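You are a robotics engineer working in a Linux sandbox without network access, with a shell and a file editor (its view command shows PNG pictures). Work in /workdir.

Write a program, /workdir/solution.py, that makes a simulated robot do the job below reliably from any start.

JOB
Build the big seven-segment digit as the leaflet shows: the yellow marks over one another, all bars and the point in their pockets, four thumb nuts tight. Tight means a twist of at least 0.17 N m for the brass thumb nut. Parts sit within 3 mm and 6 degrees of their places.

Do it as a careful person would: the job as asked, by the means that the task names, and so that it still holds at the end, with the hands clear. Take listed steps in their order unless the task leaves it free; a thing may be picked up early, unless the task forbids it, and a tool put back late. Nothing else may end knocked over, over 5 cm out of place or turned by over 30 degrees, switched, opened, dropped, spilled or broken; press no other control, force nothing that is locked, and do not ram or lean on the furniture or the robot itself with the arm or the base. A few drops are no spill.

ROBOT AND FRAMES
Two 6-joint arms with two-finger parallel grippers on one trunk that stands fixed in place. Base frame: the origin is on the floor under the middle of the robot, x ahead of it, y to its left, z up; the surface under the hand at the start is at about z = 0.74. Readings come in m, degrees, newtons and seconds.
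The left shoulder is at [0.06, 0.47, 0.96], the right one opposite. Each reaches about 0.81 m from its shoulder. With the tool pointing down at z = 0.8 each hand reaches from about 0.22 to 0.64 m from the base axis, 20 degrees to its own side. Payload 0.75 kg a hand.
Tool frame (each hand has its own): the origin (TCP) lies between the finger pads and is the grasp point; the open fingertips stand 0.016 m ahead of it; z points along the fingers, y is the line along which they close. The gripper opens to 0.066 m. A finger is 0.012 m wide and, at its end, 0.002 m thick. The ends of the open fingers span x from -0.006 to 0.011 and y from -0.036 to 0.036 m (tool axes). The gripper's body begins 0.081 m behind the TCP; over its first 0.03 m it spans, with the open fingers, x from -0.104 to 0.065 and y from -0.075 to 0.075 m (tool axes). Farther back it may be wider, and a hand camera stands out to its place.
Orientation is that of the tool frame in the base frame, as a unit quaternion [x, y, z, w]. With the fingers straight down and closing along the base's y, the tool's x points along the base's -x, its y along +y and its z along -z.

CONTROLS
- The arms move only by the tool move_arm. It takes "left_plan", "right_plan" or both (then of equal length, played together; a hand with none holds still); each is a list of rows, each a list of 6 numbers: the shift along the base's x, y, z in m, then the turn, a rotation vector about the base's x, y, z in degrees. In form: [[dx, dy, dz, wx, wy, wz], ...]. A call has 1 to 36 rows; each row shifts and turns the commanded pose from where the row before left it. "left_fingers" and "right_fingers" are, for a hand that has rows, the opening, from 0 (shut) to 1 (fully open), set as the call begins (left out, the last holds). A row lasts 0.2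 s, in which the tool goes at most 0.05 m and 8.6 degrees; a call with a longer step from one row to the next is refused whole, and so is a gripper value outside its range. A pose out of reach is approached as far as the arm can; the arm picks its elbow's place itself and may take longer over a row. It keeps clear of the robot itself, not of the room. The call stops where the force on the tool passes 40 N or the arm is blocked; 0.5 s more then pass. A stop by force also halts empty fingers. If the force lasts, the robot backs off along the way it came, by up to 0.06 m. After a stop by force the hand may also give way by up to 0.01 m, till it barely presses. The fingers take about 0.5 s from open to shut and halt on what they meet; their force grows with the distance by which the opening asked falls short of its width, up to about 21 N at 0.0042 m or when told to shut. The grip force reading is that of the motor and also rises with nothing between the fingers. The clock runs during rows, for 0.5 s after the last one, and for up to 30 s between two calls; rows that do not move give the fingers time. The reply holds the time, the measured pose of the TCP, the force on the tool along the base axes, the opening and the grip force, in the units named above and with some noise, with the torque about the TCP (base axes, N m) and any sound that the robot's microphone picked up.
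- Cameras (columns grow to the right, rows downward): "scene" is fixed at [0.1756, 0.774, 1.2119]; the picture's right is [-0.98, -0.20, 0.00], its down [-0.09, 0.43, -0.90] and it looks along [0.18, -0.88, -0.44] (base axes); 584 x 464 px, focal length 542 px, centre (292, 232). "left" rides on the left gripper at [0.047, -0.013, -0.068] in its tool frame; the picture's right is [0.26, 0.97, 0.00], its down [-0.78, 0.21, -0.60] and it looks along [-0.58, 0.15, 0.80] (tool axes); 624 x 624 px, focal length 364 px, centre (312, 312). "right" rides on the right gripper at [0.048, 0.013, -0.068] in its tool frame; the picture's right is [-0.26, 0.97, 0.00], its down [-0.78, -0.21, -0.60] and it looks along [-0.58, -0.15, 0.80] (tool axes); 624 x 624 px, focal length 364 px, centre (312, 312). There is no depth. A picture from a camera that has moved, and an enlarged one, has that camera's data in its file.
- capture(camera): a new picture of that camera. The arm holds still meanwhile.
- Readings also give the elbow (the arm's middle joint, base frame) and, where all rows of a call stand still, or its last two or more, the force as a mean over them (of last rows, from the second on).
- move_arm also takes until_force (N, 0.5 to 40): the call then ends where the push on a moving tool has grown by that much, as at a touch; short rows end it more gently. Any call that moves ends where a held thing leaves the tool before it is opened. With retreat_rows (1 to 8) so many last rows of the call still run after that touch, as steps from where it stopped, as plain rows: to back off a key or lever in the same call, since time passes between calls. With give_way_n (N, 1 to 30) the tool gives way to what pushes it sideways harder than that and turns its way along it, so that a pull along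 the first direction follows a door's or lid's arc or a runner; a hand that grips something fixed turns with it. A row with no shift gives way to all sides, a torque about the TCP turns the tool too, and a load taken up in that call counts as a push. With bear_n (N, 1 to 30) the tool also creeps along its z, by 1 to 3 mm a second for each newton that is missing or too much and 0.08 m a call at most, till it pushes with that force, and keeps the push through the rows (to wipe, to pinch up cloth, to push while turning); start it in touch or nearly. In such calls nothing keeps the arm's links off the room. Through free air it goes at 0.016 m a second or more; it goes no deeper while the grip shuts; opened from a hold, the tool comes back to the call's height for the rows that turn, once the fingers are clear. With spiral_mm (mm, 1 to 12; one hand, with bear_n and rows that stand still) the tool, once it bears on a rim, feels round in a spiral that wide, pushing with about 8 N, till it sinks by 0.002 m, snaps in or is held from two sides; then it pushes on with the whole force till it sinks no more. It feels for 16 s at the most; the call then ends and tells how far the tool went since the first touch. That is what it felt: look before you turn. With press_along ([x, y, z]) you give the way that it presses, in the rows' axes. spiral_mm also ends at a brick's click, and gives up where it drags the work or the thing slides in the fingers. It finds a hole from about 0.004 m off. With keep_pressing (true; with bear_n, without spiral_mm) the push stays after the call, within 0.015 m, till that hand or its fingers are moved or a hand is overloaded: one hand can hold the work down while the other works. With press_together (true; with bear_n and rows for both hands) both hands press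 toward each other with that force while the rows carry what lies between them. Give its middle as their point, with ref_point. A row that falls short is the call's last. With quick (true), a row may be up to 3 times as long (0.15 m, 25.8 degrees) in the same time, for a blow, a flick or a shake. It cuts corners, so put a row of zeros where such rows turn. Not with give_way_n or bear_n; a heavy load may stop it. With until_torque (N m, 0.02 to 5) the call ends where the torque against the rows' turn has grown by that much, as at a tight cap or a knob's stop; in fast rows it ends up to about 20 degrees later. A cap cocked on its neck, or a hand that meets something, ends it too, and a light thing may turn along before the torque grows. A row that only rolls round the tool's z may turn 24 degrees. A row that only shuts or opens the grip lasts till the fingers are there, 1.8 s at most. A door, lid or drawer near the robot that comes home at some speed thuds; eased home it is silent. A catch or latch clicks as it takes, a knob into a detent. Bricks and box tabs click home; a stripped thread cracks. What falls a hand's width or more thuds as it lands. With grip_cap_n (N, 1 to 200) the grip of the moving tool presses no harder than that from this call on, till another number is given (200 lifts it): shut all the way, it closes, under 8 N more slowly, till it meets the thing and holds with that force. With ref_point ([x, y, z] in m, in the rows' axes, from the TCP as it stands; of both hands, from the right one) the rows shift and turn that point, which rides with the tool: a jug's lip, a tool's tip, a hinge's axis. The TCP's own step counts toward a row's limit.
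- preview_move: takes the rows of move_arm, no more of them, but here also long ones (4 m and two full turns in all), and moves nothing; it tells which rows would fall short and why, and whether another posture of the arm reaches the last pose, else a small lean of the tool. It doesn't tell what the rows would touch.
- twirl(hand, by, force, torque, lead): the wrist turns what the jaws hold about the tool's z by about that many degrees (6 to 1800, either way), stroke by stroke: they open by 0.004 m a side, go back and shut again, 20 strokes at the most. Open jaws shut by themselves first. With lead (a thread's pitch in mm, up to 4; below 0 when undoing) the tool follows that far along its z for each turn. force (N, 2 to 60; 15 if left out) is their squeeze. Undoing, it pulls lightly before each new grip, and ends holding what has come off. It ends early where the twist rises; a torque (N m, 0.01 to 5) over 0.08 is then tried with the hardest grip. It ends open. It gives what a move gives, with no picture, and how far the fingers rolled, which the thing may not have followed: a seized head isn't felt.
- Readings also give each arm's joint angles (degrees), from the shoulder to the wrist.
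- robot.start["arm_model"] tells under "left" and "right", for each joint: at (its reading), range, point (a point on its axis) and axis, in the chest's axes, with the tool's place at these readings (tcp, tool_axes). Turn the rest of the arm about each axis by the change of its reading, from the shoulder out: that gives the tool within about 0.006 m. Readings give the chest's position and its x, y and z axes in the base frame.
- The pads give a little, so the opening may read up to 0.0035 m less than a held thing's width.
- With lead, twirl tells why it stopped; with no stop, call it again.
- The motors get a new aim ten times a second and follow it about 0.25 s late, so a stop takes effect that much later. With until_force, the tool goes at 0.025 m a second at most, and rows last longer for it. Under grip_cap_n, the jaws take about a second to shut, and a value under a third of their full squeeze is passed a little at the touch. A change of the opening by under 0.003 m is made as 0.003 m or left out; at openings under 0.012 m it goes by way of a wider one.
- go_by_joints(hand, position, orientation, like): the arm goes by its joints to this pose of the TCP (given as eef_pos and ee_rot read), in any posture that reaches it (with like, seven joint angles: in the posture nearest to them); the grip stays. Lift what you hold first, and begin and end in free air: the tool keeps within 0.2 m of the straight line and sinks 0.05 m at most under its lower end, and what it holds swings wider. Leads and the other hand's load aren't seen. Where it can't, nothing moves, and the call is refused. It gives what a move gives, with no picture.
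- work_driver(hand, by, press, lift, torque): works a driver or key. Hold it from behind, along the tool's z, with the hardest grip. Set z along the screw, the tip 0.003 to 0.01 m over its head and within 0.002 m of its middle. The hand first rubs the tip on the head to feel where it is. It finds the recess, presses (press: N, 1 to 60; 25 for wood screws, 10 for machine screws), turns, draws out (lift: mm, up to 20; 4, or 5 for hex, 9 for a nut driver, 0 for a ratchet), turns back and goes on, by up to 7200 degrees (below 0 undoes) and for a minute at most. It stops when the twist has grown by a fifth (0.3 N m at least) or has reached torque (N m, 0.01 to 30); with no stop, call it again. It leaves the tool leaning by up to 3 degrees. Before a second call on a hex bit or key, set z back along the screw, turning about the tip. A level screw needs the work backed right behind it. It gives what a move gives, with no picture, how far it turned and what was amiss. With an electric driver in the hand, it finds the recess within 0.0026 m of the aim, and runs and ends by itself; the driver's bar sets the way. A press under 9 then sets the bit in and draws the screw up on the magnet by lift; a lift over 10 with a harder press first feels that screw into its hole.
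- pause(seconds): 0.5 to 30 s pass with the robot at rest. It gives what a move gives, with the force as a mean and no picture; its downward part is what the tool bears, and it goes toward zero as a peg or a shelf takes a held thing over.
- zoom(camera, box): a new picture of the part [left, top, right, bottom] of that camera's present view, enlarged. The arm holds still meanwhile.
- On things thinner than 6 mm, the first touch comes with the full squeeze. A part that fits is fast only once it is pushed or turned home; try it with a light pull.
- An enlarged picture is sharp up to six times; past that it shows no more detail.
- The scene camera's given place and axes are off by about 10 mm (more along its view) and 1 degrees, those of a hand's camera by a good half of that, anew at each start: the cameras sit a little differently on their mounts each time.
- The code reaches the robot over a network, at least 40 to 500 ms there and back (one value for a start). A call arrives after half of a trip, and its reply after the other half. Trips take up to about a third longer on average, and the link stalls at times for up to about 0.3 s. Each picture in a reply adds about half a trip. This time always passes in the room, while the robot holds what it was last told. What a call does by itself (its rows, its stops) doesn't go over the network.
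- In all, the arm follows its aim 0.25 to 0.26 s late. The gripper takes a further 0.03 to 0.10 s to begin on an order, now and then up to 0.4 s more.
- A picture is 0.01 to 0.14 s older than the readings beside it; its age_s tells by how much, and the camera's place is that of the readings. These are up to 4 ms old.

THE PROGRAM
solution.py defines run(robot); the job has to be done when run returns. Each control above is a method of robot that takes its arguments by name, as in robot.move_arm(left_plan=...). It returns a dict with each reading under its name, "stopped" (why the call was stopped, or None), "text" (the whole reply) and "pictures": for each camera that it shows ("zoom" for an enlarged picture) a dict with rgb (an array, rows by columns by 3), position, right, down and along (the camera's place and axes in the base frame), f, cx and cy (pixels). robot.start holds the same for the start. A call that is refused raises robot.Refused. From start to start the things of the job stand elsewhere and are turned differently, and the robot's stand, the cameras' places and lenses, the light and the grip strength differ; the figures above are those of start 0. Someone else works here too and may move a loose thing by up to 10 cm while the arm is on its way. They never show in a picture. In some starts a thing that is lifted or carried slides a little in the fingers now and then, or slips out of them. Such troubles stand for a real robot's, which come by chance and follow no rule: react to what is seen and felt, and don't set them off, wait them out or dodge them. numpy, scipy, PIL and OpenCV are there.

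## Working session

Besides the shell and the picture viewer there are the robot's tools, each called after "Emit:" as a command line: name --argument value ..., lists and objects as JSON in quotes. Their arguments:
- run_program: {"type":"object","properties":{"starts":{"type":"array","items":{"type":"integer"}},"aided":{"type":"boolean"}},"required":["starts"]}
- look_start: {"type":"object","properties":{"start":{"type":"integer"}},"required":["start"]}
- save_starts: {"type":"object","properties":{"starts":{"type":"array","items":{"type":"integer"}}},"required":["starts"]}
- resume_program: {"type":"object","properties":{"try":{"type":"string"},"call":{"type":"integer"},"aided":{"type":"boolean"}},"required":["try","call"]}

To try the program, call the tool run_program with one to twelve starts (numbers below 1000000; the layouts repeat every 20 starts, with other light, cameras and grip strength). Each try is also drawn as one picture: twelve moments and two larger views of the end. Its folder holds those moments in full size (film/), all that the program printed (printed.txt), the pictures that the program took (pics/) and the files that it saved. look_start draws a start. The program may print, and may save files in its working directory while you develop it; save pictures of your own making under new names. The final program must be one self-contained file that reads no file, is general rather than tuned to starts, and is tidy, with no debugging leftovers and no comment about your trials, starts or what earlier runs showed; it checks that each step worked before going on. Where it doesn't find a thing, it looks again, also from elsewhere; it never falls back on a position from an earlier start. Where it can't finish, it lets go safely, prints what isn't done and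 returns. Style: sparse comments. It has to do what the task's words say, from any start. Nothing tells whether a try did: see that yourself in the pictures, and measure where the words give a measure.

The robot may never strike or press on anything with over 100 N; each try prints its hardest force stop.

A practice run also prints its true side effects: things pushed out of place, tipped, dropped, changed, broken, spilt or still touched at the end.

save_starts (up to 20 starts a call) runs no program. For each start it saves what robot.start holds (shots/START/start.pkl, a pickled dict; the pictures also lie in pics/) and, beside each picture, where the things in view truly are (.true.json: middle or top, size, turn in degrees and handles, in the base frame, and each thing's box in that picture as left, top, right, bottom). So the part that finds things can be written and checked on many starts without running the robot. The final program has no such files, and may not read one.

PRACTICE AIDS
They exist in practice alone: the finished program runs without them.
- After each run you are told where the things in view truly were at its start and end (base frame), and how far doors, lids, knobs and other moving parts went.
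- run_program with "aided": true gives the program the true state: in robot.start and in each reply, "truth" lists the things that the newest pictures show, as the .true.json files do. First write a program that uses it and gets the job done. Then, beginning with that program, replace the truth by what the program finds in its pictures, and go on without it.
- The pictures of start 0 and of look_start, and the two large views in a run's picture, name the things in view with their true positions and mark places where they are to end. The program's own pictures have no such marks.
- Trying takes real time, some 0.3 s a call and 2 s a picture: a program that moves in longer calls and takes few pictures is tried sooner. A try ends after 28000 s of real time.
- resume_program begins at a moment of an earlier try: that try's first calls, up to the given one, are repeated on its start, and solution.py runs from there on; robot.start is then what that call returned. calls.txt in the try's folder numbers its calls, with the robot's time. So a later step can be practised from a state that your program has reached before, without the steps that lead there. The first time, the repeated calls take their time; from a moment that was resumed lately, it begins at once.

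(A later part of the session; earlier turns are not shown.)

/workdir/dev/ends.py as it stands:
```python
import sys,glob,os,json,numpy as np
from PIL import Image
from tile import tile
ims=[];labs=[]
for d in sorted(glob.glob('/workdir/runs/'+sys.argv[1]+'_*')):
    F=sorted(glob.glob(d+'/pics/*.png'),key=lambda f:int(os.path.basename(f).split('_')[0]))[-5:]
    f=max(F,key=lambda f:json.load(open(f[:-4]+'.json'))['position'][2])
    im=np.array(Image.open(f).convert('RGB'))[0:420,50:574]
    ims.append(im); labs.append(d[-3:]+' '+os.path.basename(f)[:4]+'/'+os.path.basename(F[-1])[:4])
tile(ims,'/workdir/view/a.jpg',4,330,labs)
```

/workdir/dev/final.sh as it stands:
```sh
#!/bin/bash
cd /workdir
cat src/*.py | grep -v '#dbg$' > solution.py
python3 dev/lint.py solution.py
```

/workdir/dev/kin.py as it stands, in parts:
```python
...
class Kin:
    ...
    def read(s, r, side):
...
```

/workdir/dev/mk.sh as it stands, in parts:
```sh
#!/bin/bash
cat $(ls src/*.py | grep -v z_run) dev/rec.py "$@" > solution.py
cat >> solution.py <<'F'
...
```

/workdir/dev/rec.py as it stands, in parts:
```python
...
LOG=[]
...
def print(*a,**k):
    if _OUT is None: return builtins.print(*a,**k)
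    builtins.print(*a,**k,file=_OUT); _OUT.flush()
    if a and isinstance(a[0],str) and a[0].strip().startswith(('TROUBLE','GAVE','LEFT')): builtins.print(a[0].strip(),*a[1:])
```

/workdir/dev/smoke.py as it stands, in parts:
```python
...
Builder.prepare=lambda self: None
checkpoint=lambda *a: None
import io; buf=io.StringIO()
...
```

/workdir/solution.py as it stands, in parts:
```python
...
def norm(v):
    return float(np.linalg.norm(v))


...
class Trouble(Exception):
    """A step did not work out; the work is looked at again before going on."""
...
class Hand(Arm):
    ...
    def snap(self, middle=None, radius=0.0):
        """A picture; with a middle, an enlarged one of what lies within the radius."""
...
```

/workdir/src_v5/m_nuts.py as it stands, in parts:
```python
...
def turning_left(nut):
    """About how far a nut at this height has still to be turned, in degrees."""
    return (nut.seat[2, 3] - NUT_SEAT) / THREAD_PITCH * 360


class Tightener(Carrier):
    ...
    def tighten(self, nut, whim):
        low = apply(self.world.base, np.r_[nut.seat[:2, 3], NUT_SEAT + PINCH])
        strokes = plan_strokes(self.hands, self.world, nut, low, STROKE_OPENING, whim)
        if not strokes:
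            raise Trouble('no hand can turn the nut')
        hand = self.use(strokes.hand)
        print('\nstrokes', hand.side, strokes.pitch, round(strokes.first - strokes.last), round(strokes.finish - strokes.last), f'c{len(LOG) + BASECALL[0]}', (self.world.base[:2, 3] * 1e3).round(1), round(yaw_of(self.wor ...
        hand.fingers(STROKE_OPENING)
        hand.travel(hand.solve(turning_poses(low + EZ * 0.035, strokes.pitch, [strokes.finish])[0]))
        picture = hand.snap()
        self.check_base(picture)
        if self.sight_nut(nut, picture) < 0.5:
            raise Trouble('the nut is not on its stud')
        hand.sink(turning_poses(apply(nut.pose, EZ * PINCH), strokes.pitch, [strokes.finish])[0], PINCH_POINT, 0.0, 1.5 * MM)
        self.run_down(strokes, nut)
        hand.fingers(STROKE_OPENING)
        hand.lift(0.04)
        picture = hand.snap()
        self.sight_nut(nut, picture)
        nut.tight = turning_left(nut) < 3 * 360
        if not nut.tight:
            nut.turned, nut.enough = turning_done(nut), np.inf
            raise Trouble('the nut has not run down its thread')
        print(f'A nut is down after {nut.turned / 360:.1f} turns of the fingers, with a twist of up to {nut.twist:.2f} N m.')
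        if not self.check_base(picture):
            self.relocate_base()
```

View /workdir/view/a.jpg

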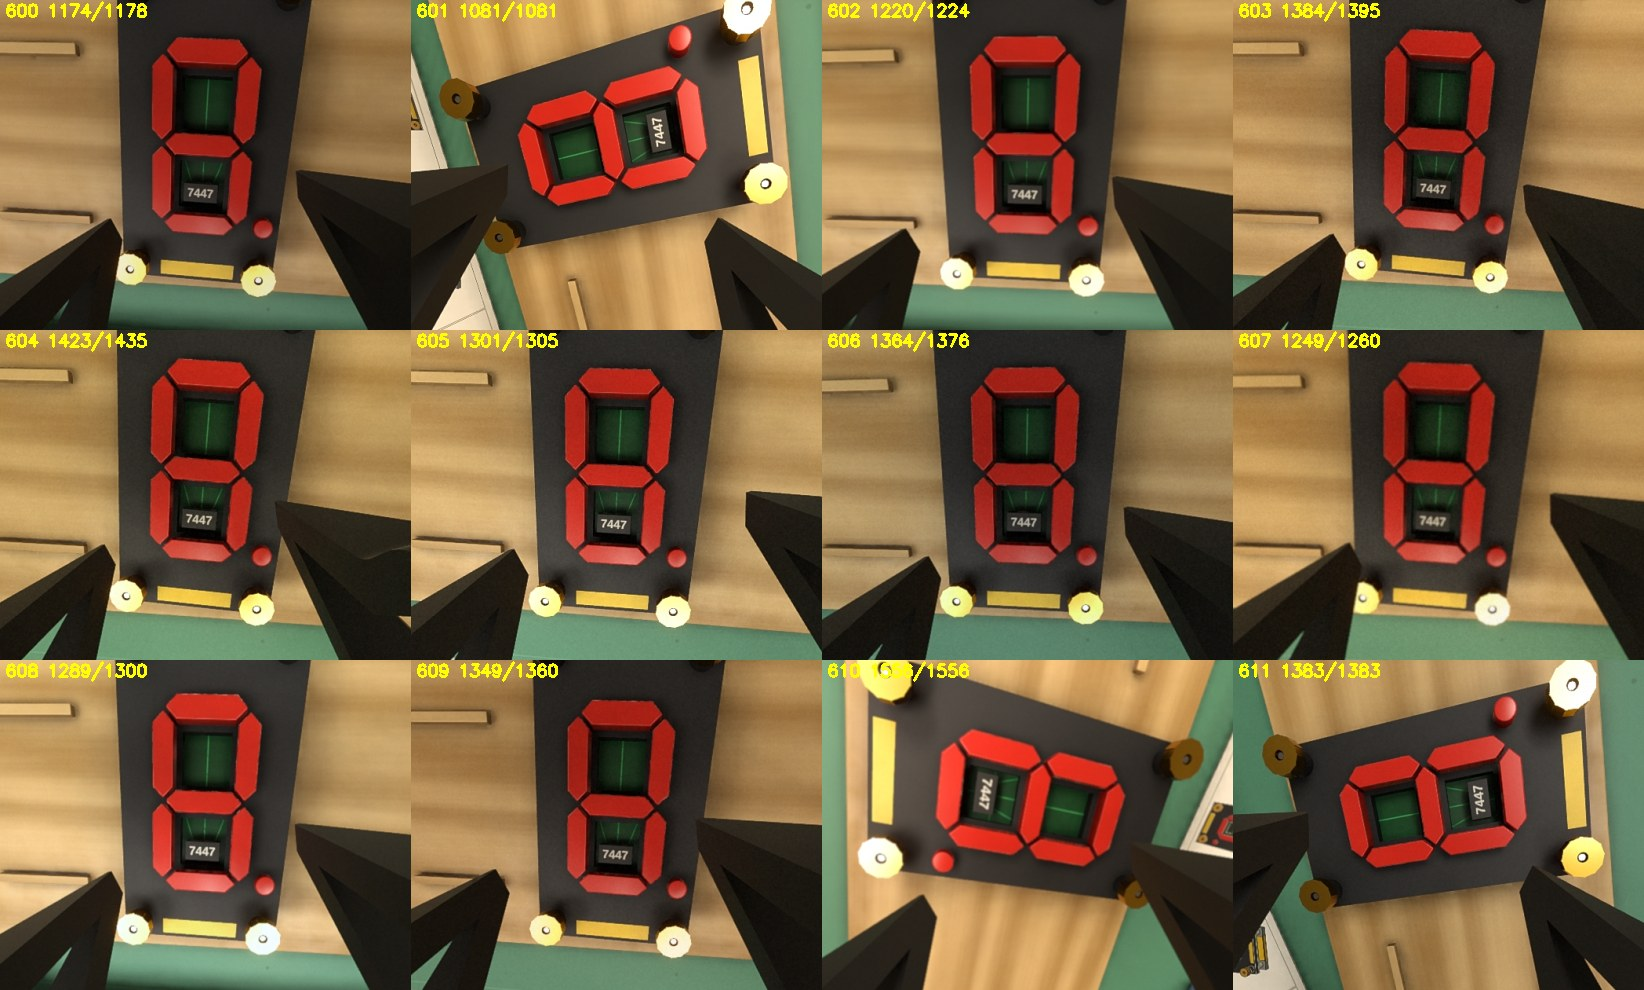

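```bash
cd /workdir
python3 - <<'E'
def rep(p,a,b):
    s=open(p).read(); assert a in s,(p,a); open(p,'w').write(s.replace(a,b))
rep('src/m_nuts.py',"""            raise Trouble('the nut is not on its stud')
""","""            raise Trouble('the nut is not on its stud')
        truthshot(hand, nut, 'before')  #dbg
""")
rep('src/m_nuts.py',"""        nut.tight = turning_left(nut) < 3 * 360
""","""        truthshot(hand, nut, 'after')  #dbg
        nut.tight = turning_left(nut) < 3 * 360
""")
open('dev/rec.py','a').write('''def truthshot(hand,nut,tag):
    hand.snap(nut.middle,.013); T=LOG[-1][2].get('truth',[])
    n=[x for x in T if 'nut' in x['name'] and norm(np.array(x['centre'])-nut.middle)<.04]; r=[x['yaw'] for x in T if 'reflector' in x['name'] or 'board' in x['name'] or 'base' in x['name']]
    print('\\nTRUE',tag,(nut.seat[:2,3]*1e3).round().astype(int).tolist(),[(x['yaw'],x['centre'][2]) for x in n],r[:1],round(nut.turned),round(nut.twist,2))
''')
E
dev/final.sh && cmp solution.py solution_v5.py && dev/mk.sh dev/full.py; sed -i 's/^checkpoint=lambda \*a: None/checkpoint=truthshot=lambda *a: None/' dev/smoke.py
```

```text
undefined []
unused []
unused attrs []
lines 2056 long []
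prints 3 dbg []
blank runs [] []
```

Emit:
run_program --starts '[612,613,614,615,616,617,618,619,623,624,626,630]' --aided true

```text
start 612: the program ran to its end; ended at 2815 s after 1354 calls; force stops 0; side effects: none; picture: runs/039_start612/film.png
truly, at the start (base frame, m): green lamp board middle [0.485, 0.075, 0.765], turned -90.0 degrees; black reflector middle [0.485, -0.235, 0.759], turned -90.0 degrees; red decimal point middle [0.573, -0.393, 0.76], turned 33.0 degrees; red segment bar middle [0.395, -0.345, 0.76], turned -90.0 degrees; red segment bar middle [0.395, -0.42, 0.76], turned -90.0 degrees; red segment bar middle [0.447, -0.345, 0.76], turned -90.0 degrees; red segment bar middle [0.447, -0.42, 0.76], turned -90.0 degrees; red segment bar middle [0.499, -0.345, 0.76], turned -90.0 degrees; red segment bar middle [0.518, -0.435, 0.76], turned -25.0 degrees; red segment bar middle [0.551, -0.345, 0.76], turned -90.0 degrees; white spacer middle [0.401, 0.182, 0.759], turned 90.0 degrees; white spacer middle [0.498, 0.237, 0.759], turned 74.0 degrees; white spacer middle [0.441, 0.24, 0.759], turned -138.0 degrees; white spacer middle [0.332, 0.276, 0.747], turned -90.0 degrees; brass thumb nut middle [0.422, 0.295, 0.756], turned -113.0 degrees; brass thumb nut middle [0.538, 0.221, 0.756], turned -179.0 degrees
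truly, at the end (base frame, m): green lamp board middle [0.485, -0.079, 0.789], turned -89.0 degrees; black reflector middle [0.485, -0.08, 0.793], turned -89.0 degrees; red decimal point middle [0.43, -0.128, 0.794], turned 18.0 degrees; red segment bar middle [0.513, -0.051, 0.794], turned -179.0 degrees; red segment bar middle [0.457, -0.052, 0.794], turned -179.0 degrees; red segment bar middle [0.429, -0.08, 0.794], turned -89.0 degrees; red segment bar middle [0.514, -0.107, 0.794], turned -179.0 degrees; red segment bar middle [0.485, -0.079, 0.794], turned -89.0 degrees; red segment bar middle [0.458, -0.108, 0.794], turned -179.0 degrees; red segment bar middle [0.541, -0.078, 0.794], turned 91.0 degrees; brass thumb nut middle [0.392, -0.033, 0.811], turned 3.0 degrees; brass thumb nut middle [0.578, -0.126, 0.811], turned -155.0 degrees; brass thumb nut middle [0.394, -0.129, 0.811], turned 101.0 degrees; brass thumb nut middle [0.576, -0.03, 0.811], turned 148.0 degrees
LEFT [] 1355 calls

start 613: the program ran to its end; ended at 2637 s after 1122 calls; force stops 0; side effects: none; picture: runs/039_start613/film.png
truly, at the start (base frame, m): green lamp board middle [0.385, 0.175, 0.765], turned -90.0 degrees; black reflector middle [0.385, -0.135, 0.759], turned -90.0 degrees; red decimal point middle [0.451, -0.32, 0.76], turned 90.0 degrees; red segment bar middle [0.295, -0.245, 0.76], turned -90.0 degrees; red segment bar middle [0.292, -0.332, 0.76], turned 153.0 degrees; red segment bar middle [0.347, -0.245, 0.76], turned -90.0 degrees; red segment bar middle [0.347, -0.32, 0.76], turned -90.0 degrees; red segment bar middle [0.399, -0.245, 0.76], turned -90.0 degrees; red segment bar middle [0.414, -0.338, 0.76], turned -79.0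 degrees; red segment bar middle [0.451, -0.245, 0.76], turned -90.0 degrees; white spacer middle [0.418, 0.425, 0.75], turned 13.0 degrees; white spacer middle [0.374, 0.365, 0.759], turned 43.0 degrees; white spacer middle [0.34, 0.26, 0.759], turned -98.0 degrees; white spacer middle [0.479, 0.301, 0.759], turned 113.0 degrees; brass thumb nut middle [0.305, 0.305, 0.756], turned -18.0 degrees; brass thumb nut middle [0.352, 0.416, 0.747], turned -84.0 degrees
truly, at the end (base frame, m): green lamp board middle [0.39, 0.022, 0.789], turned -89.0 degrees; black reflector middle [0.389, 0.023, 0.793], turned -88.0 degrees; red decimal point middle [0.334, -0.027, 0.794], turned -132.0 degrees; red segment bar middle [0.416, 0.051, 0.794], turned 1.0 degrees; red segment bar middle [0.362, -0.006, 0.794], turned 2.0 degrees; red segment bar middle [0.333, 0.021, 0.794], turned -88.0 degrees; red segment bar middle [0.417, -0.004, 0.794], turned -179.0 degrees; red segment bar middle [0.389, 0.023, 0.794], turned -89.0 degrees; red segment bar middle [0.36, 0.05, 0.794], turned -179.0 degrees; red segment bar middle [0.445, 0.024, 0.794], turned -89.0 degrees; brass thumb nut middle [0.483, -0.023, 0.811], turned 1.0 degrees; brass thumb nut middle [0.296, 0.068, 0.811], turned 20.0 degrees; brass thumb nut middle [0.299, -0.028, 0.811], turned -31.0 degrees; brass thumb nut middle [0.48, 0.073, 0.811], turned -152.0 degrees
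TROUBLE the left arm stopped (stopped in row 8 (left hand): the held thing left the tool; the comm c853 
LEFT [] 1123 calls

start 614: the program ran to its end; ended at 2972 s after 1351 calls; force stops 0; side effects: none; picture: runs/039_start614/film.png
truly, at the start (base frame, m): green lamp board middle [0.485, 0.125, 0.765], turned -90.0 degrees; black reflector middle [0.485, -0.185, 0.759], turned -90.0 degrees; red decimal point middle [0.551, -0.37, 0.76], turned 90.0 degrees; red segment bar middle [0.395, -0.295, 0.76], turned -90.0 degrees; red segment bar middle [0.395, -0.37, 0.76], turned -90.0 degrees; red segment bar middle [0.447, -0.295, 0.76], turned -90.0 degrees; red segment bar middle [0.447, -0.37, 0.76], turned -90.0 degrees; red segment bar middle [0.499, -0.295, 0.76], turned -90.0 degrees; red segment bar middle [0.499, -0.37, 0.76], turned -90.0 degrees; red segment bar middle [0.563, -0.303, 0.76], turned -59.0 degrees; white spacer middle [0.506, 0.249, 0.759], turned 92.0 degrees; white spacer middle [0.548, 0.218, 0.759], turned -37.0 degrees; white spacer middle [0.5, 0.36, 0.75], turned 32.0 degrees; white spacer middle [0.572, 0.359, 0.75], turned 172.0 degrees; brass thumb nut middle [0.449, 0.272, 0.756], turned -66.0 degrees; brass thumb nut middle [0.419, 0.342, 0.756], turned 74.0 degrees
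truly, at the end (base frame, m): green lamp board middle [0.487, -0.031, 0.789], turned -91.0 degrees; black reflector middle [0.487, -0.032, 0.793], turned -91.0 degrees; red decimal point middle [0.431, -0.079, 0.794], turned 148.0 degrees; red segment bar middle [0.459, -0.06, 0.794], turned 179.0 degrees; red segment bar middle [0.487, -0.032, 0.794], turned -91.0 degrees; red segment bar middle [0.46, -0.004, 0.794], turned 179.0 degrees; red segment bar middle [0.543, -0.033, 0.794], turned -91.0 degrees; red segment bar middle [0.515, -0.06, 0.794], turned 179.0 degrees; red segment bar middle [0.515, -0.005, 0.794], turned -1.0 degrees; brass thumb nut middle [0.58, 0.015, 0.811], turned 19.0 degrees; brass thumb nut middle [0.395, -0.079, 0.811], turned -94.0 degrees; brass thumb nut middle [0.579, -0.081, 0.811], turned 153.0 degrees
TROUBLE the spacer is not where it was c105 
TROUBLE the spacer is not where it was c112 
LEFT [] 1352 calls

start 615: the program ran to its end; ended at 3152 s after 1460 calls; force stops 0; side effects: none; picture: runs/039_start615/film.png
truly, at the start (base frame, m): green lamp board middle [0.485, 0.075, 0.765], turned -90.0 degrees; black reflector middle [0.453, -0.225, 0.759], turned 85.0 degrees; red decimal point middle [0.57, -0.421, 0.76], turned -55.0 degrees; red segment bar middle [0.395, -0.345, 0.76], turned -90.0 degrees; red segment bar middle [0.395, -0.42, 0.76], turned -90.0 degrees; red segment bar middle [0.447, -0.345, 0.76], turned -90.0 degrees; red segment bar middle [0.447, -0.42, 0.76], turned -90.0 degrees; red segment bar middle [0.48, -0.346, 0.76], turned -78.0 degrees; red segment bar middle [0.499, -0.42, 0.76], turned -90.0 degrees; red segment bar middle [0.551, -0.345, 0.76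], turned -90.0 degrees; white spacer middle [0.542, 0.31, 0.75], turned 2.0 degrees; white spacer middle [0.42, 0.16, 0.759], turned 118.0 degrees; white spacer middle [0.491, 0.321, 0.75], turned 52.0 degrees; white spacer middle [0.583, 0.162, 0.759], turned 20.0 degrees; brass thumb nut middle [0.39, 0.265, 0.756], turned -126.0 degrees; brass thumb nut middle [0.468, 0.224, 0.756], turned -68.0 degrees
truly, at the end (base frame, m): green lamp board middle [0.489, -0.075, 0.789], turned -89.0 degrees; black reflector middle [0.489, -0.075, 0.793], turned -89.0 degrees; red decimal point middle [0.433, -0.124, 0.794], turned -57.0 degrees; red segment bar middle [0.461, -0.104, 0.794], turned -179.0 degrees; red segment bar middle [0.46, -0.048, 0.794], turned 1.0 degrees; red segment bar middle [0.433, -0.077, 0.794], turned -89.0 degrees; red segment bar middle [0.517, -0.103, 0.794], turned -179.0 degrees; red segment bar middle [0.489, -0.076, 0.794], turned 91.0 degrees; red segment bar middle [0.516, -0.047, 0.794], turned -179.0 degrees; red segment bar middle [0.545, -0.075, 0.794], turned -89.0 degrees; white spacer middle [0.396, -0.028, 0.771], turned 26.0 degrees; white spacer middle [0.58, -0.026, 0.771], turned -23.0 degrees; brass thumb nut middle [0.397, -0.029, 0.811], turned 69.0 degrees; brass thumb nut middle [0.398, -0.125, 0.811], turned 64.0 degrees; brass thumb nut middle [0.581, -0.026, 0.811], turned -173.0 degrees; brass thumb nut middle [0.582, -0.122, 0.811], turned 103.0 degrees
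TROUBLE the left arm stopped (stopped in row 8 (left hand): the held thing left the tool; the comm c968 
LEFT [] 1461 calls

start 616: the program ran to its end; ended at 2314 s after 1162 calls; force stops 0; side effects: none; picture: runs/039_start616/film.png
truly, at the start (base frame, m): green lamp board middle [0.435, 0.125, 0.765], turned -90.0 degrees; black reflector middle [0.435, -0.185, 0.759], turned -90.0 degrees; red decimal point middle [0.529, -0.384, 0.76], turned 80.0 degrees; red segment bar middle [0.345, -0.295, 0.76], turned -90.0 degrees; red segment bar middle [0.359, -0.362, 0.76], turned 85.0 degrees; red segment bar middle [0.397, -0.295, 0.76], turned -90.0 degrees; red segment bar middle [0.397, -0.37, 0.76], turned -90.0 degrees; red segment bar middle [0.449, -0.295, 0.76], turned -90.0 degrees; red segment bar middle [0.449, -0.37, 0.76], turned -90.0 degrees; red segment bar middle [0.501, -0.324, 0.76], turned -21.0 degrees; white spacer middle [0.398, 0.299, 0.759], turned -164.0 degrees; white spacer middle [0.388, 0.257, 0.759], turned 170.0 degrees; white spacer middle [0.498, 0.217, 0.759], turned -121.0 degrees; white spacer middle [0.318, 0.308, 0.759], turned -122.0 degrees; brass thumb nut middle [0.471, 0.373, 0.747], turned 153.0 degrees; brass thumb nut middle [0.434, 0.3, 0.756], turned 92.0 degrees
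truly, at the end (base frame, m): green lamp board middle [0.438, -0.033, 0.789], turned -91.0 degrees; black reflector middle [0.437, -0.033, 0.793], turned -91.0 degrees; red decimal point middle [0.38, -0.08, 0.794], turned 80.0 degrees; red segment bar middle [0.382, -0.032, 0.794], turned -91.0 degrees; red segment bar middle [0.41, -0.005, 0.794], turned -1.0 degrees; red segment bar middle [0.438, -0.033, 0.794], turned -91.0 degrees; red segment bar middle [0.409, -0.06, 0.794], turned 179.0 degrees; red segment bar middle [0.493, -0.034, 0.794], turned -91.0 degrees; red segment bar middle [0.465, -0.061, 0.794], turned 179.0 degrees; red segment bar middle [0.466, -0.006, 0.794], turned 179.0 degrees; white spacer middle [0.53, -0.083, 0.771], turned 106.0 degrees; white spacer middle [0.345, -0.08, 0.771], turned -66.0 degrees; brass thumb nut middle [0.529, -0.083, 0.811], turned 65.0 degrees; brass thumb nut middle [0.531, 0.013, 0.811], turned 151.0 degrees; brass thumb nut middle [0.345, -0.08, 0.811], turned 46.0 degrees
TROUBLE the spacer is not where it was c203 
LEFT [] 1163 calls

start 617: the program ran to its end; ended at 2721 s after 1279 calls; force stops 0; side effects: none; picture: runs/039_start617/film.png
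truly, at the start (base frame, m): green lamp board middle [0.448, 0.13, 0.765], turned 92.0 degrees; black reflector middle [0.485, -0.185, 0.759], turned -90.0 degrees; red segment bar middle [0.395, -0.295, 0.76], turned -90.0 degrees; red segment bar middle [0.395, -0.37, 0.76], turned -90.0 degrees; red segment bar middle [0.447, -0.295, 0.76], turned -90.0 degrees; red segment bar middle [0.447, -0.37, 0.76], turned -90.0 degrees; red segment bar middle [0.573, -0.285, 0.76], turned -90.0 degrees; red segment bar middle [0.499, -0.37, 0.76], turned -90.0 degrees; red segment bar middle [0.533, -0.296, 0.76], turned -75.0 degrees; white spacer middle [0.389, 0.224, 0.759], turned -98.0 degrees; white spacer middle [0.443, 0.218, 0.759], turned 127.0 degrees; white spacer middle [0.531, 0.259, 0.759], turned 63.0 degrees; white spacer middle [0.569, 0.232, 0.759], turned 90.0 degrees; brass thumb nut middle [0.388, 0.265, 0.756], turned 39.0 degrees; brass thumb nut middle [0.467, 0.328, 0.756], turned -159.0 degrees; brass thumb nut middle [0.451, 0.259, 0.756], turned -150.0 degrees
truly, at the end (base frame, m): green lamp board middle [0.487, -0.03, 0.789], turned -91.0 degrees; black reflector middle [0.486, -0.029, 0.793], turned -91.0 degrees; red decimal point middle [0.429, -0.076, 0.794], turned 9.0 degrees; red segment bar middle [0.459, -0.001, 0.794], turned 179.0 degrees; red segment bar middle [0.486, -0.029, 0.794], turned -91.0 degrees; red segment bar middle [0.514, -0.058, 0.794], turned 179.0 degrees; red segment bar middle [0.542, -0.03, 0.794], turned -91.0 degrees; red segment bar middle [0.515, -0.002, 0.794], turned 179.0 degrees; red segment bar middle [0.458, -0.057, 0.794], turned 179.0 degrees; white spacer middle [0.58, 0.016, 0.771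], turned 106.0 degrees; brass thumb nut middle [0.394, -0.075, 0.811], turned -102.0 degrees; brass thumb nut middle [0.58, 0.016, 0.811], turned -107.0 degrees; brass thumb nut middle [0.578, -0.08, 0.811], turned -65.0 degrees
TROUBLE the bar was missed c481 
TROUBLE the bar is not where it was c586 
LEFT [] 1280 calls

start 618: the program ran to its end; ended at 2327 s after 1122 calls; force stops 0; side effects: none; picture: runs/039_start618/film.png
truly, at the start (base frame, m): green lamp board middle [0.435, 0.175, 0.765], turned -90.0 degrees; black reflector middle [0.435, -0.135, 0.759], turned -90.0 degrees; red decimal point middle [0.534, -0.285, 0.76], turned 119.0 degrees; red segment bar middle [0.342, -0.287, 0.76], turned 6.0 degrees; red segment bar middle [0.341, -0.345, 0.76], turned 151.0 degrees; red segment bar middle [0.397, -0.245, 0.76], turned -90.0 degrees; red segment bar middle [0.397, -0.32, 0.76], turned -90.0 degrees; red segment bar middle [0.449, -0.245, 0.76], turned -90.0 degrees; red segment bar middle [0.449, -0.32, 0.76], turned -90.0 degrees; red segment bar middle [0.501, -0.245, 0.76], turned -90.0 degrees; white spacer middle [0.441, 0.41, 0.75], turned 88.0 degrees; white spacer middle [0.491, 0.42, 0.75], turned 30.0 degrees; white spacer middle [0.341, 0.365, 0.759], turned 8.0 degrees; white spacer middle [0.519, 0.282, 0.759], turned 90.0 degrees; brass thumb nut middle [0.418, 0.274, 0.756], turned -122.0 degrees; brass thumb nut middle [0.394, 0.421, 0.747], turned 124.0 degrees
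truly, at the end (base frame, m): green lamp board middle [0.44, 0.018, 0.789], turned -90.0 degrees; black reflector middle [0.439, 0.018, 0.793], turned -90.0 degrees; red decimal point middle [0.383, -0.03, 0.794], turned 105.0 degrees; red segment bar middle [0.467, -0.01, 0.794], turned 180.0 degrees; red segment bar middle [0.412, -0.01, 0.794], turned 180.0 degrees; red segment bar middle [0.383, 0.018, 0.794], turned -90.0 degrees; red segment bar middle [0.412, 0.046, 0.794], turned 180.0 degrees; red segment bar middle [0.439, 0.018, 0.794], turned -90.0 degrees; red segment bar middle [0.467, 0.046, 0.794], turned 180.0 degrees; red segment bar middle [0.495, 0.018, 0.794], turned -90.0 degrees; brass thumb nut middle [0.532, 0.066, 0.811], turned -40.0 degrees; brass thumb nut middle [0.348, 0.067, 0.811], turned -121.0 degrees; brass thumb nut middle [0.347, -0.029, 0.811], turned -51.0 degrees; brass thumb nut middle [0.531, -0.03, 0.811], turned -35.0 degrees
LEFT [] 1123 calls

start 619: the program ran to its end; ended at 2738 s after 1242 calls; force stops 0; side effects: none; picture: runs/039_start619/film.png
truly, at the start (base frame, m): green lamp board middle [0.454, 0.084, 0.765], turned -94.0 degrees; black reflector middle [0.485, -0.235, 0.759], turned -90.0 degrees; red decimal point middle [0.56, -0.397, 0.76], turned 164.0 degrees; red segment bar middle [0.395, -0.345, 0.76], turned -90.0 degrees; red segment bar middle [0.395, -0.42, 0.76], turned -90.0 degrees; red segment bar middle [0.447, -0.345, 0.76], turned -90.0 degrees; red segment bar middle [0.447, -0.42, 0.76], turned -90.0 degrees; red segment bar middle [0.499, -0.345, 0.76], turned -90.0 degrees; red segment bar middle [0.499, -0.42, 0.76], turned -90.0 degrees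; red segment bar middle [0.551, -0.345, 0.76], turned -90.0 degrees; white spacer middle [0.557, 0.319, 0.75], turned -111.0 degrees; white spacer middle [0.442, 0.201, 0.759], turned 170.0 degrees; white spacer middle [0.466, 0.324, 0.747], turned 1.0 degrees; white spacer middle [0.569, 0.182, 0.759], turned 90.0 degrees; brass thumb nut middle [0.401, 0.25, 0.756], turned 90.0 degrees; brass thumb nut middle [0.514, 0.229, 0.756], turned -92.0 degrees
truly, at the end (base frame, m): green lamp board middle [0.49, -0.079, 0.789], turned -91.0 degrees; black reflector middle [0.49, -0.079, 0.793], turned -91.0 degrees; red decimal point middle [0.434, -0.126, 0.794], turned -78.0 degrees; red segment bar middle [0.519, -0.051, 0.794], turned -1.0 degrees; red segment bar middle [0.462, -0.106, 0.794], turned 179.0 degrees; red segment bar middle [0.434, -0.078, 0.794], turned -90.0 degrees; red segment bar middle [0.463, -0.051, 0.794], turned 179.0 degrees; red segment bar middle [0.49, -0.079, 0.794], turned -91.0 degrees; red segment bar middle [0.518, -0.107, 0.794], turned 179.0 degrees; red segment bar middle [0.546, -0.079, 0.794], turned -91.0 degrees; brass thumb nut middle [0.399, -0.03, 0.811], turned -108.0 degrees; brass thumb nut middle [0.583, -0.032, 0.811], turned 14.0 degrees; brass thumb nut middle [0.398, -0.126, 0.811], turned 30.0 degrees; brass thumb nut middle [0.582, -0.128, 0.811], turned 49.0 degrees
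LEFT [] 1243 calls

start 623: the program ran to its end; ended at 2815 s after 1267 calls; force stops 0; side effects: none; picture: runs/039_start623/film.png
truly, at the start (base frame, m): green lamp board middle [0.485, 0.125, 0.765], turned -90.0 degrees; black reflector middle [0.485, -0.185, 0.759], turned -90.0 degrees; red decimal point middle [0.573, -0.393, 0.76], turned 62.0 degrees; red segment bar middle [0.395, -0.295, 0.76], turned -90.0 degrees; red segment bar middle [0.398, -0.383, 0.76], turned -54.0 degrees; red segment bar middle [0.447, -0.295, 0.76], turned -90.0 degrees; red segment bar middle [0.442, -0.384, 0.76], turned -87.0 degrees; red segment bar middle [0.499, -0.295, 0.76], turned -90.0 degrees; red segment bar middle [0.499, -0.37, 0.76], turned -90.0 degrees; red segment bar middle [0.567, -0.3, 0.76], turned -74.0 degrees; white spacer middle [0.491, 0.252, 0.759], turned -47.0 degrees; white spacer middle [0.447, 0.278, 0.759], turned 3.0 degrees; white spacer middle [0.403, 0.337, 0.759], turned -86.0 degrees; white spacer middle [0.572, 0.28, 0.759], turned -56.0 degrees; brass thumb nut middle [0.449, 0.342, 0.756], turned 27.0 degrees; brass thumb nut middle [0.549, 0.358, 0.751], turned 147.0 degrees
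truly, at the end (base frame, m): green lamp board middle [0.489, -0.033, 0.789], turned -92.0 degrees; black reflector middle [0.489, -0.034, 0.793], turned -92.0 degrees; red decimal point middle [0.431, -0.08, 0.794], turned 45.0 degrees; red segment bar middle [0.433, -0.032, 0.794], turned 88.0 degrees; red segment bar middle [0.46, -0.061, 0.794], turned -2.0 degrees; red segment bar middle [0.488, -0.034, 0.794], turned -92.0 degrees; red segment bar middle [0.461, -0.005, 0.794], turned 178.0 degrees; red segment bar middle [0.544, -0.036, 0.794], turned -92.0 degrees; red segment bar middle [0.515, -0.063, 0.794], turned 178.0 degrees; red segment bar middle [0.517, -0.007, 0.794], turned 178.0 degrees; white spacer middle [0.396, -0.078, 0.771], turned -55.0 degrees; white spacer middle [0.579, -0.086, 0.771], turned -57.0 degrees; brass thumb nut middle [0.399, 0.018, 0.811], turned 101.0 degrees; brass thumb nut middle [0.395, -0.078, 0.811], turned -5.0 degrees; brass thumb nut middle [0.583, 0.01, 0.811], turned -95.0 degrees; brass thumb nut middle [0.579, -0.085, 0.811], turned 118.0 degrees
LEFT [] 1268 calls

start 624: the program ran to its end; ended at 2698 s after 1328 calls; force stops 0; side effects: none; picture: runs/039_start624/film.png
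truly, at the start (base frame, m): green lamp board middle [0.404, 0.122, 0.764], turned 92.0 degrees; black reflector middle [0.485, -0.185, 0.759], turned -90.0 degrees; red decimal point middle [0.551, -0.37, 0.76], turned 90.0 degrees; red segment bar middle [0.395, -0.295, 0.76], turned -90.0 degrees; red segment bar middle [0.395, -0.37, 0.76], turned -90.0 degrees; red segment bar middle [0.447, -0.295, 0.76], turned -90.0 degrees; red segment bar middle [0.449, -0.384, 0.76], turned 127.0 degrees; red segment bar middle [0.499, -0.295, 0.76], turned -90.0 degrees; red segment bar middle [0.499, -0.37, 0.76], turned -90.0 degrees; red segment bar middle [0.55, -0.326, 0.76], turned -179.0 degrees; white spacer middle [0.401, 0.232, 0.759], turned 90.0 degrees; white spacer middle [0.456, 0.374, 0.75], turned 0.0 degrees; white spacer middle [0.517, 0.371, 0.747], turned 180.0 degrees; white spacer middle [0.569, 0.232, 0.759], turned 90.0 degrees; brass thumb nut middle [0.407, 0.349, 0.756], turned 136.0 degrees; brass thumb nut middle [0.514, 0.311, 0.756], turned -29.0 degrees
truly, at the end (base frame, m): green lamp board middle [0.49, -0.034, 0.789], turned -91.0 degrees; black reflector middle [0.489, -0.034, 0.793], turned -91.0 degrees; red decimal point middle [0.432, -0.08, 0.794], turned 74.0 degrees; red segment bar middle [0.433, -0.032, 0.794], turned -91.0 degrees; red segment bar middle [0.462, -0.005, 0.794], turned 179.0 degrees; red segment bar middle [0.489, -0.034, 0.794], turned 89.0 degrees; red segment bar middle [0.461, -0.061, 0.794], turned -1.0 degrees; red segment bar middle [0.545, -0.035, 0.794], turned -91.0 degrees; red segment bar middle [0.518, -0.007, 0.794], turned -1.0 degrees; red segment bar middle [0.517, -0.062, 0.794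], turned -1.0 degrees; brass thumb nut middle [0.397, -0.08, 0.811], turned -42.0 degrees; brass thumb nut middle [0.399, 0.016, 0.811], turned -33.0 degrees; brass thumb nut middle [0.583, 0.011, 0.811], turned -91.0 degrees; brass thumb nut middle [0.581, -0.085, 0.811], turned 46.0 degrees
TROUBLE the left arm stopped (stopped in row 5 (left hand): the held thing left the tool; the comm c1190 
LEFT [] 1329 calls

start 626: the program ran to its end; ended at 2767 s after 1358 calls; force stops 0; side effects: none; picture: runs/039_start626/film.png
truly, at the start (base frame, m): green lamp board middle [0.485, 0.125, 0.765], turned -90.0 degrees; black reflector middle [0.485, -0.185, 0.759], turned -90.0 degrees; red decimal point middle [0.57, -0.296, 0.76], turned -34.0 degrees; red segment bar middle [0.395, -0.295, 0.76], turned -90.0 degrees; red segment bar middle [0.395, -0.37, 0.76], turned -90.0 degrees; red segment bar middle [0.447, -0.295, 0.76], turned -90.0 degrees; red segment bar middle [0.455, -0.363, 0.76], turned -81.0 degrees; red segment bar middle [0.499, -0.295, 0.76], turned -90.0 degrees; red segment bar middle [0.575, -0.389, 0.76], turned -126.0 degrees; red segment bar middle [0.549, -0.341, 0.76], turned 174.0 degrees; white spacer middle [0.513, 0.337, 0.759], turned -18.0 degrees; white spacer middle [0.529, 0.209, 0.759], turned 9.0 degrees; white spacer middle [0.536, 0.26, 0.759], turned 46.0 degrees; white spacer middle [0.561, 0.227, 0.759], turned -22.0 degrees; brass thumb nut middle [0.423, 0.298, 0.756], turned -14.0 degrees; brass thumb nut middle [0.436, 0.374, 0.747], turned -1.0 degrees
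truly, at the end (base frame, m): green lamp board middle [0.491, -0.031, 0.789], turned -91.0 degrees; black reflector middle [0.49, -0.032, 0.793], turned -91.0 degrees; red decimal point middle [0.434, -0.079, 0.794], turned -50.0 degrees; red segment bar middle [0.463, -0.003, 0.794], turned 179.0 degrees; red segment bar middle [0.49, -0.032, 0.794], turned -91.0 degrees; red segment bar middle [0.518, -0.004, 0.794], turned 180.0 degrees; red segment bar middle [0.546, -0.032, 0.794], turned -91.0 degrees; red segment bar middle [0.462, -0.059, 0.794], turned 179.0 degrees; red segment bar middle [0.518, -0.06, 0.794], turned 180.0 degrees; white spacer middle [0.583, 0.015, 0.771], turned 23.0 degrees; white spacer middle [0.399, 0.018, 0.771], turned -76.0 degrees; brass thumb nut middle [0.582, -0.081, 0.811], turned 91.0 degrees; brass thumb nut middle [0.398, -0.079, 0.811], turned -141.0 degrees; brass thumb nut middle [0.583, 0.015, 0.811], turned 115.0 degrees
TROUBLE the nut has moved c836 
LEFT [] 1359 calls

start 630: the program ran to its end; ended at 3008 s after 1446 calls; force stops 0; side effects: none; picture: runs/039_start630/film.png
truly, at the start (base frame, m): green lamp board middle [0.51, 0.083, 0.765], turned -84.0 degrees; black reflector middle [0.535, -0.235, 0.759], turned -90.0 degrees; red segment bar middle [0.445, -0.345, 0.76], turned -90.0 degrees; red segment bar middle [0.445, -0.42, 0.76], turned -90.0 degrees; red segment bar middle [0.497, -0.345, 0.76], turned -90.0 degrees; red segment bar middle [0.497, -0.42, 0.76], turned -90.0 degrees; red segment bar middle [0.549, -0.345, 0.76], turned -90.0 degrees; red segment bar middle [0.549, -0.42, 0.76], turned -90.0 degrees; red segment bar middle [0.628, -0.358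, 0.76], turned 18.0 degrees; white spacer middle [0.528, 0.264, 0.759], turned 93.0 degrees; white spacer middle [0.518, 0.215, 0.759], turned -173.0 degrees; white spacer middle [0.598, 0.208, 0.759], turned -32.0 degrees; white spacer middle [0.42, 0.188, 0.759], turned 147.0 degrees; brass thumb nut middle [0.43, 0.298, 0.756], turned -16.0 degrees; brass thumb nut middle [0.594, 0.308, 0.751], turned -4.0 degrees; brass thumb nut middle [0.543, 0.311, 0.75], turned 21.0 degrees
truly, at the end (base frame, m): green lamp board middle [0.539, -0.08, 0.789], turned -90.0 degrees; black reflector middle [0.538, -0.08, 0.793], turned -90.0 degrees; red decimal point middle [0.482, -0.128, 0.794], turned 42.0 degrees; red segment bar middle [0.483, -0.08, 0.794], turned 90.0 degrees; red segment bar middle [0.511, -0.108, 0.794], turned 0.0 degrees; red segment bar middle [0.539, -0.079, 0.794], turned -90.0 degrees; red segment bar middle [0.511, -0.052, 0.794], turned -180.0 degrees; red segment bar middle [0.595, -0.079, 0.794], turned -90.0 degrees; red segment bar middle [0.567, -0.107, 0.794], turned -180.0 degrees; red segment bar middle [0.567, -0.052, 0.794], turned 0.0 degrees; white spacer middle [0.446, -0.128, 0.771], turned 76.0 degrees; white spacer middle [0.63, -0.031, 0.771], turned -34.0 degrees; white spacer middle [0.446, -0.031, 0.771], turned -176.0 degrees; brass thumb nut middle [0.631, -0.127, 0.811], turned -130.0 degrees; brass thumb nut middle [0.447, -0.128, 0.811], turned 173.0 degrees; brass thumb nut middle [0.446, -0.032, 0.811], turned -111.0 degrees
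LEFT [] 1447 calls
```

```bash
cd /workdir; dev/final.sh >/dev/null; cmp solution.py solution_v5.py && echo "final build restored"
cat > dev/t_true.py <<'E'
import glob,re,sys,ast
for d in sorted(glob.glob('/workdir/runs/'+sys.argv[1]+'_*')):
    t=open(d+'/out.txt').read(); first={}; o=[]
    for b in t.split('\nstrokes ')[1:]:
        for tag,seat,n,r,turned,tw in re.findall(r'TRUE (\w+) (\[.*?\]) (\[.*?\]) (\[.*?\]) (\d+) (\S+)',b):
            n,r=ast.literal_eval(n),ast.literal_eval(r)
            if not n: o.append('?'+tag); continue
            y=n[0][0]-(r[0] if r else -90)
            if tag=='before': first.setdefault(seat,y)
            elif seat in first: o.append('%s%3d: %+4d° %4s %.2f%s'%(b.split()[0][0],float(b.split()[1]),(first[seat]-y+180)%360-180,turned,float(tw),'' if r else '*'))
    print(d[-3:],' | '.join(o))
E
python3 dev/t_true.py 039
```

```text
final build restored
612 ?before | ?after | r-22:  +29° 2505 0.34 | r  0:  +11° 2535 0.25 | ?before | ?after
613 ?before | ?after | r-22:  +22° 2415 0.28 | l  0:  +19° 2265 0.39 | ?before | ?after
614 l-37:   +4° 2820 0.18 | ?before | ?after | ?before | ?after | r  0:  +11° 2265 0.29
615 ?before | ?after | ?before | ?after | r  0:  +13° 2205 0.37 | r  0:  +22° 2235 0.49
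616 l-30:  +28° 2280 0.32 | r-22:  +24° 2265 0.48 | ?before | ?after | ?before | ?after
617 ?before | ?after | r-30:  +23° 2250 0.46 | l  0:  +85° 2415 0.34 | r  0:  +22° 2235 0.48
618 l-22:  +18° 2295 0.31 | ?before | ?after | l  0:  +17° 2235 0.39 | ?before | ?after
619 r-37:  +12° 2205 0.26 | ?before | ?after | r  0:  +10° 2235 0.35 | ?before | ?after
623 ?before | ?after | ?before | ?after | l  0:  -43° 2505 0.43 | r  0:  +19° 2265 0.26
624 ?before | ?after | ?before | ?after | l  0:  +21° 2265 0.50 | r  0:  +22° 2235 0.20
626 ?before | ?after | r-30:   +7° 2610 0.19 | ?before | ?after | r  0:  +12° 2325 0.29
630 ?before | ?after | r-37:  +17° 2220 0.45 | ?before | ?after | r  0:  +17° 2265 0.13
```

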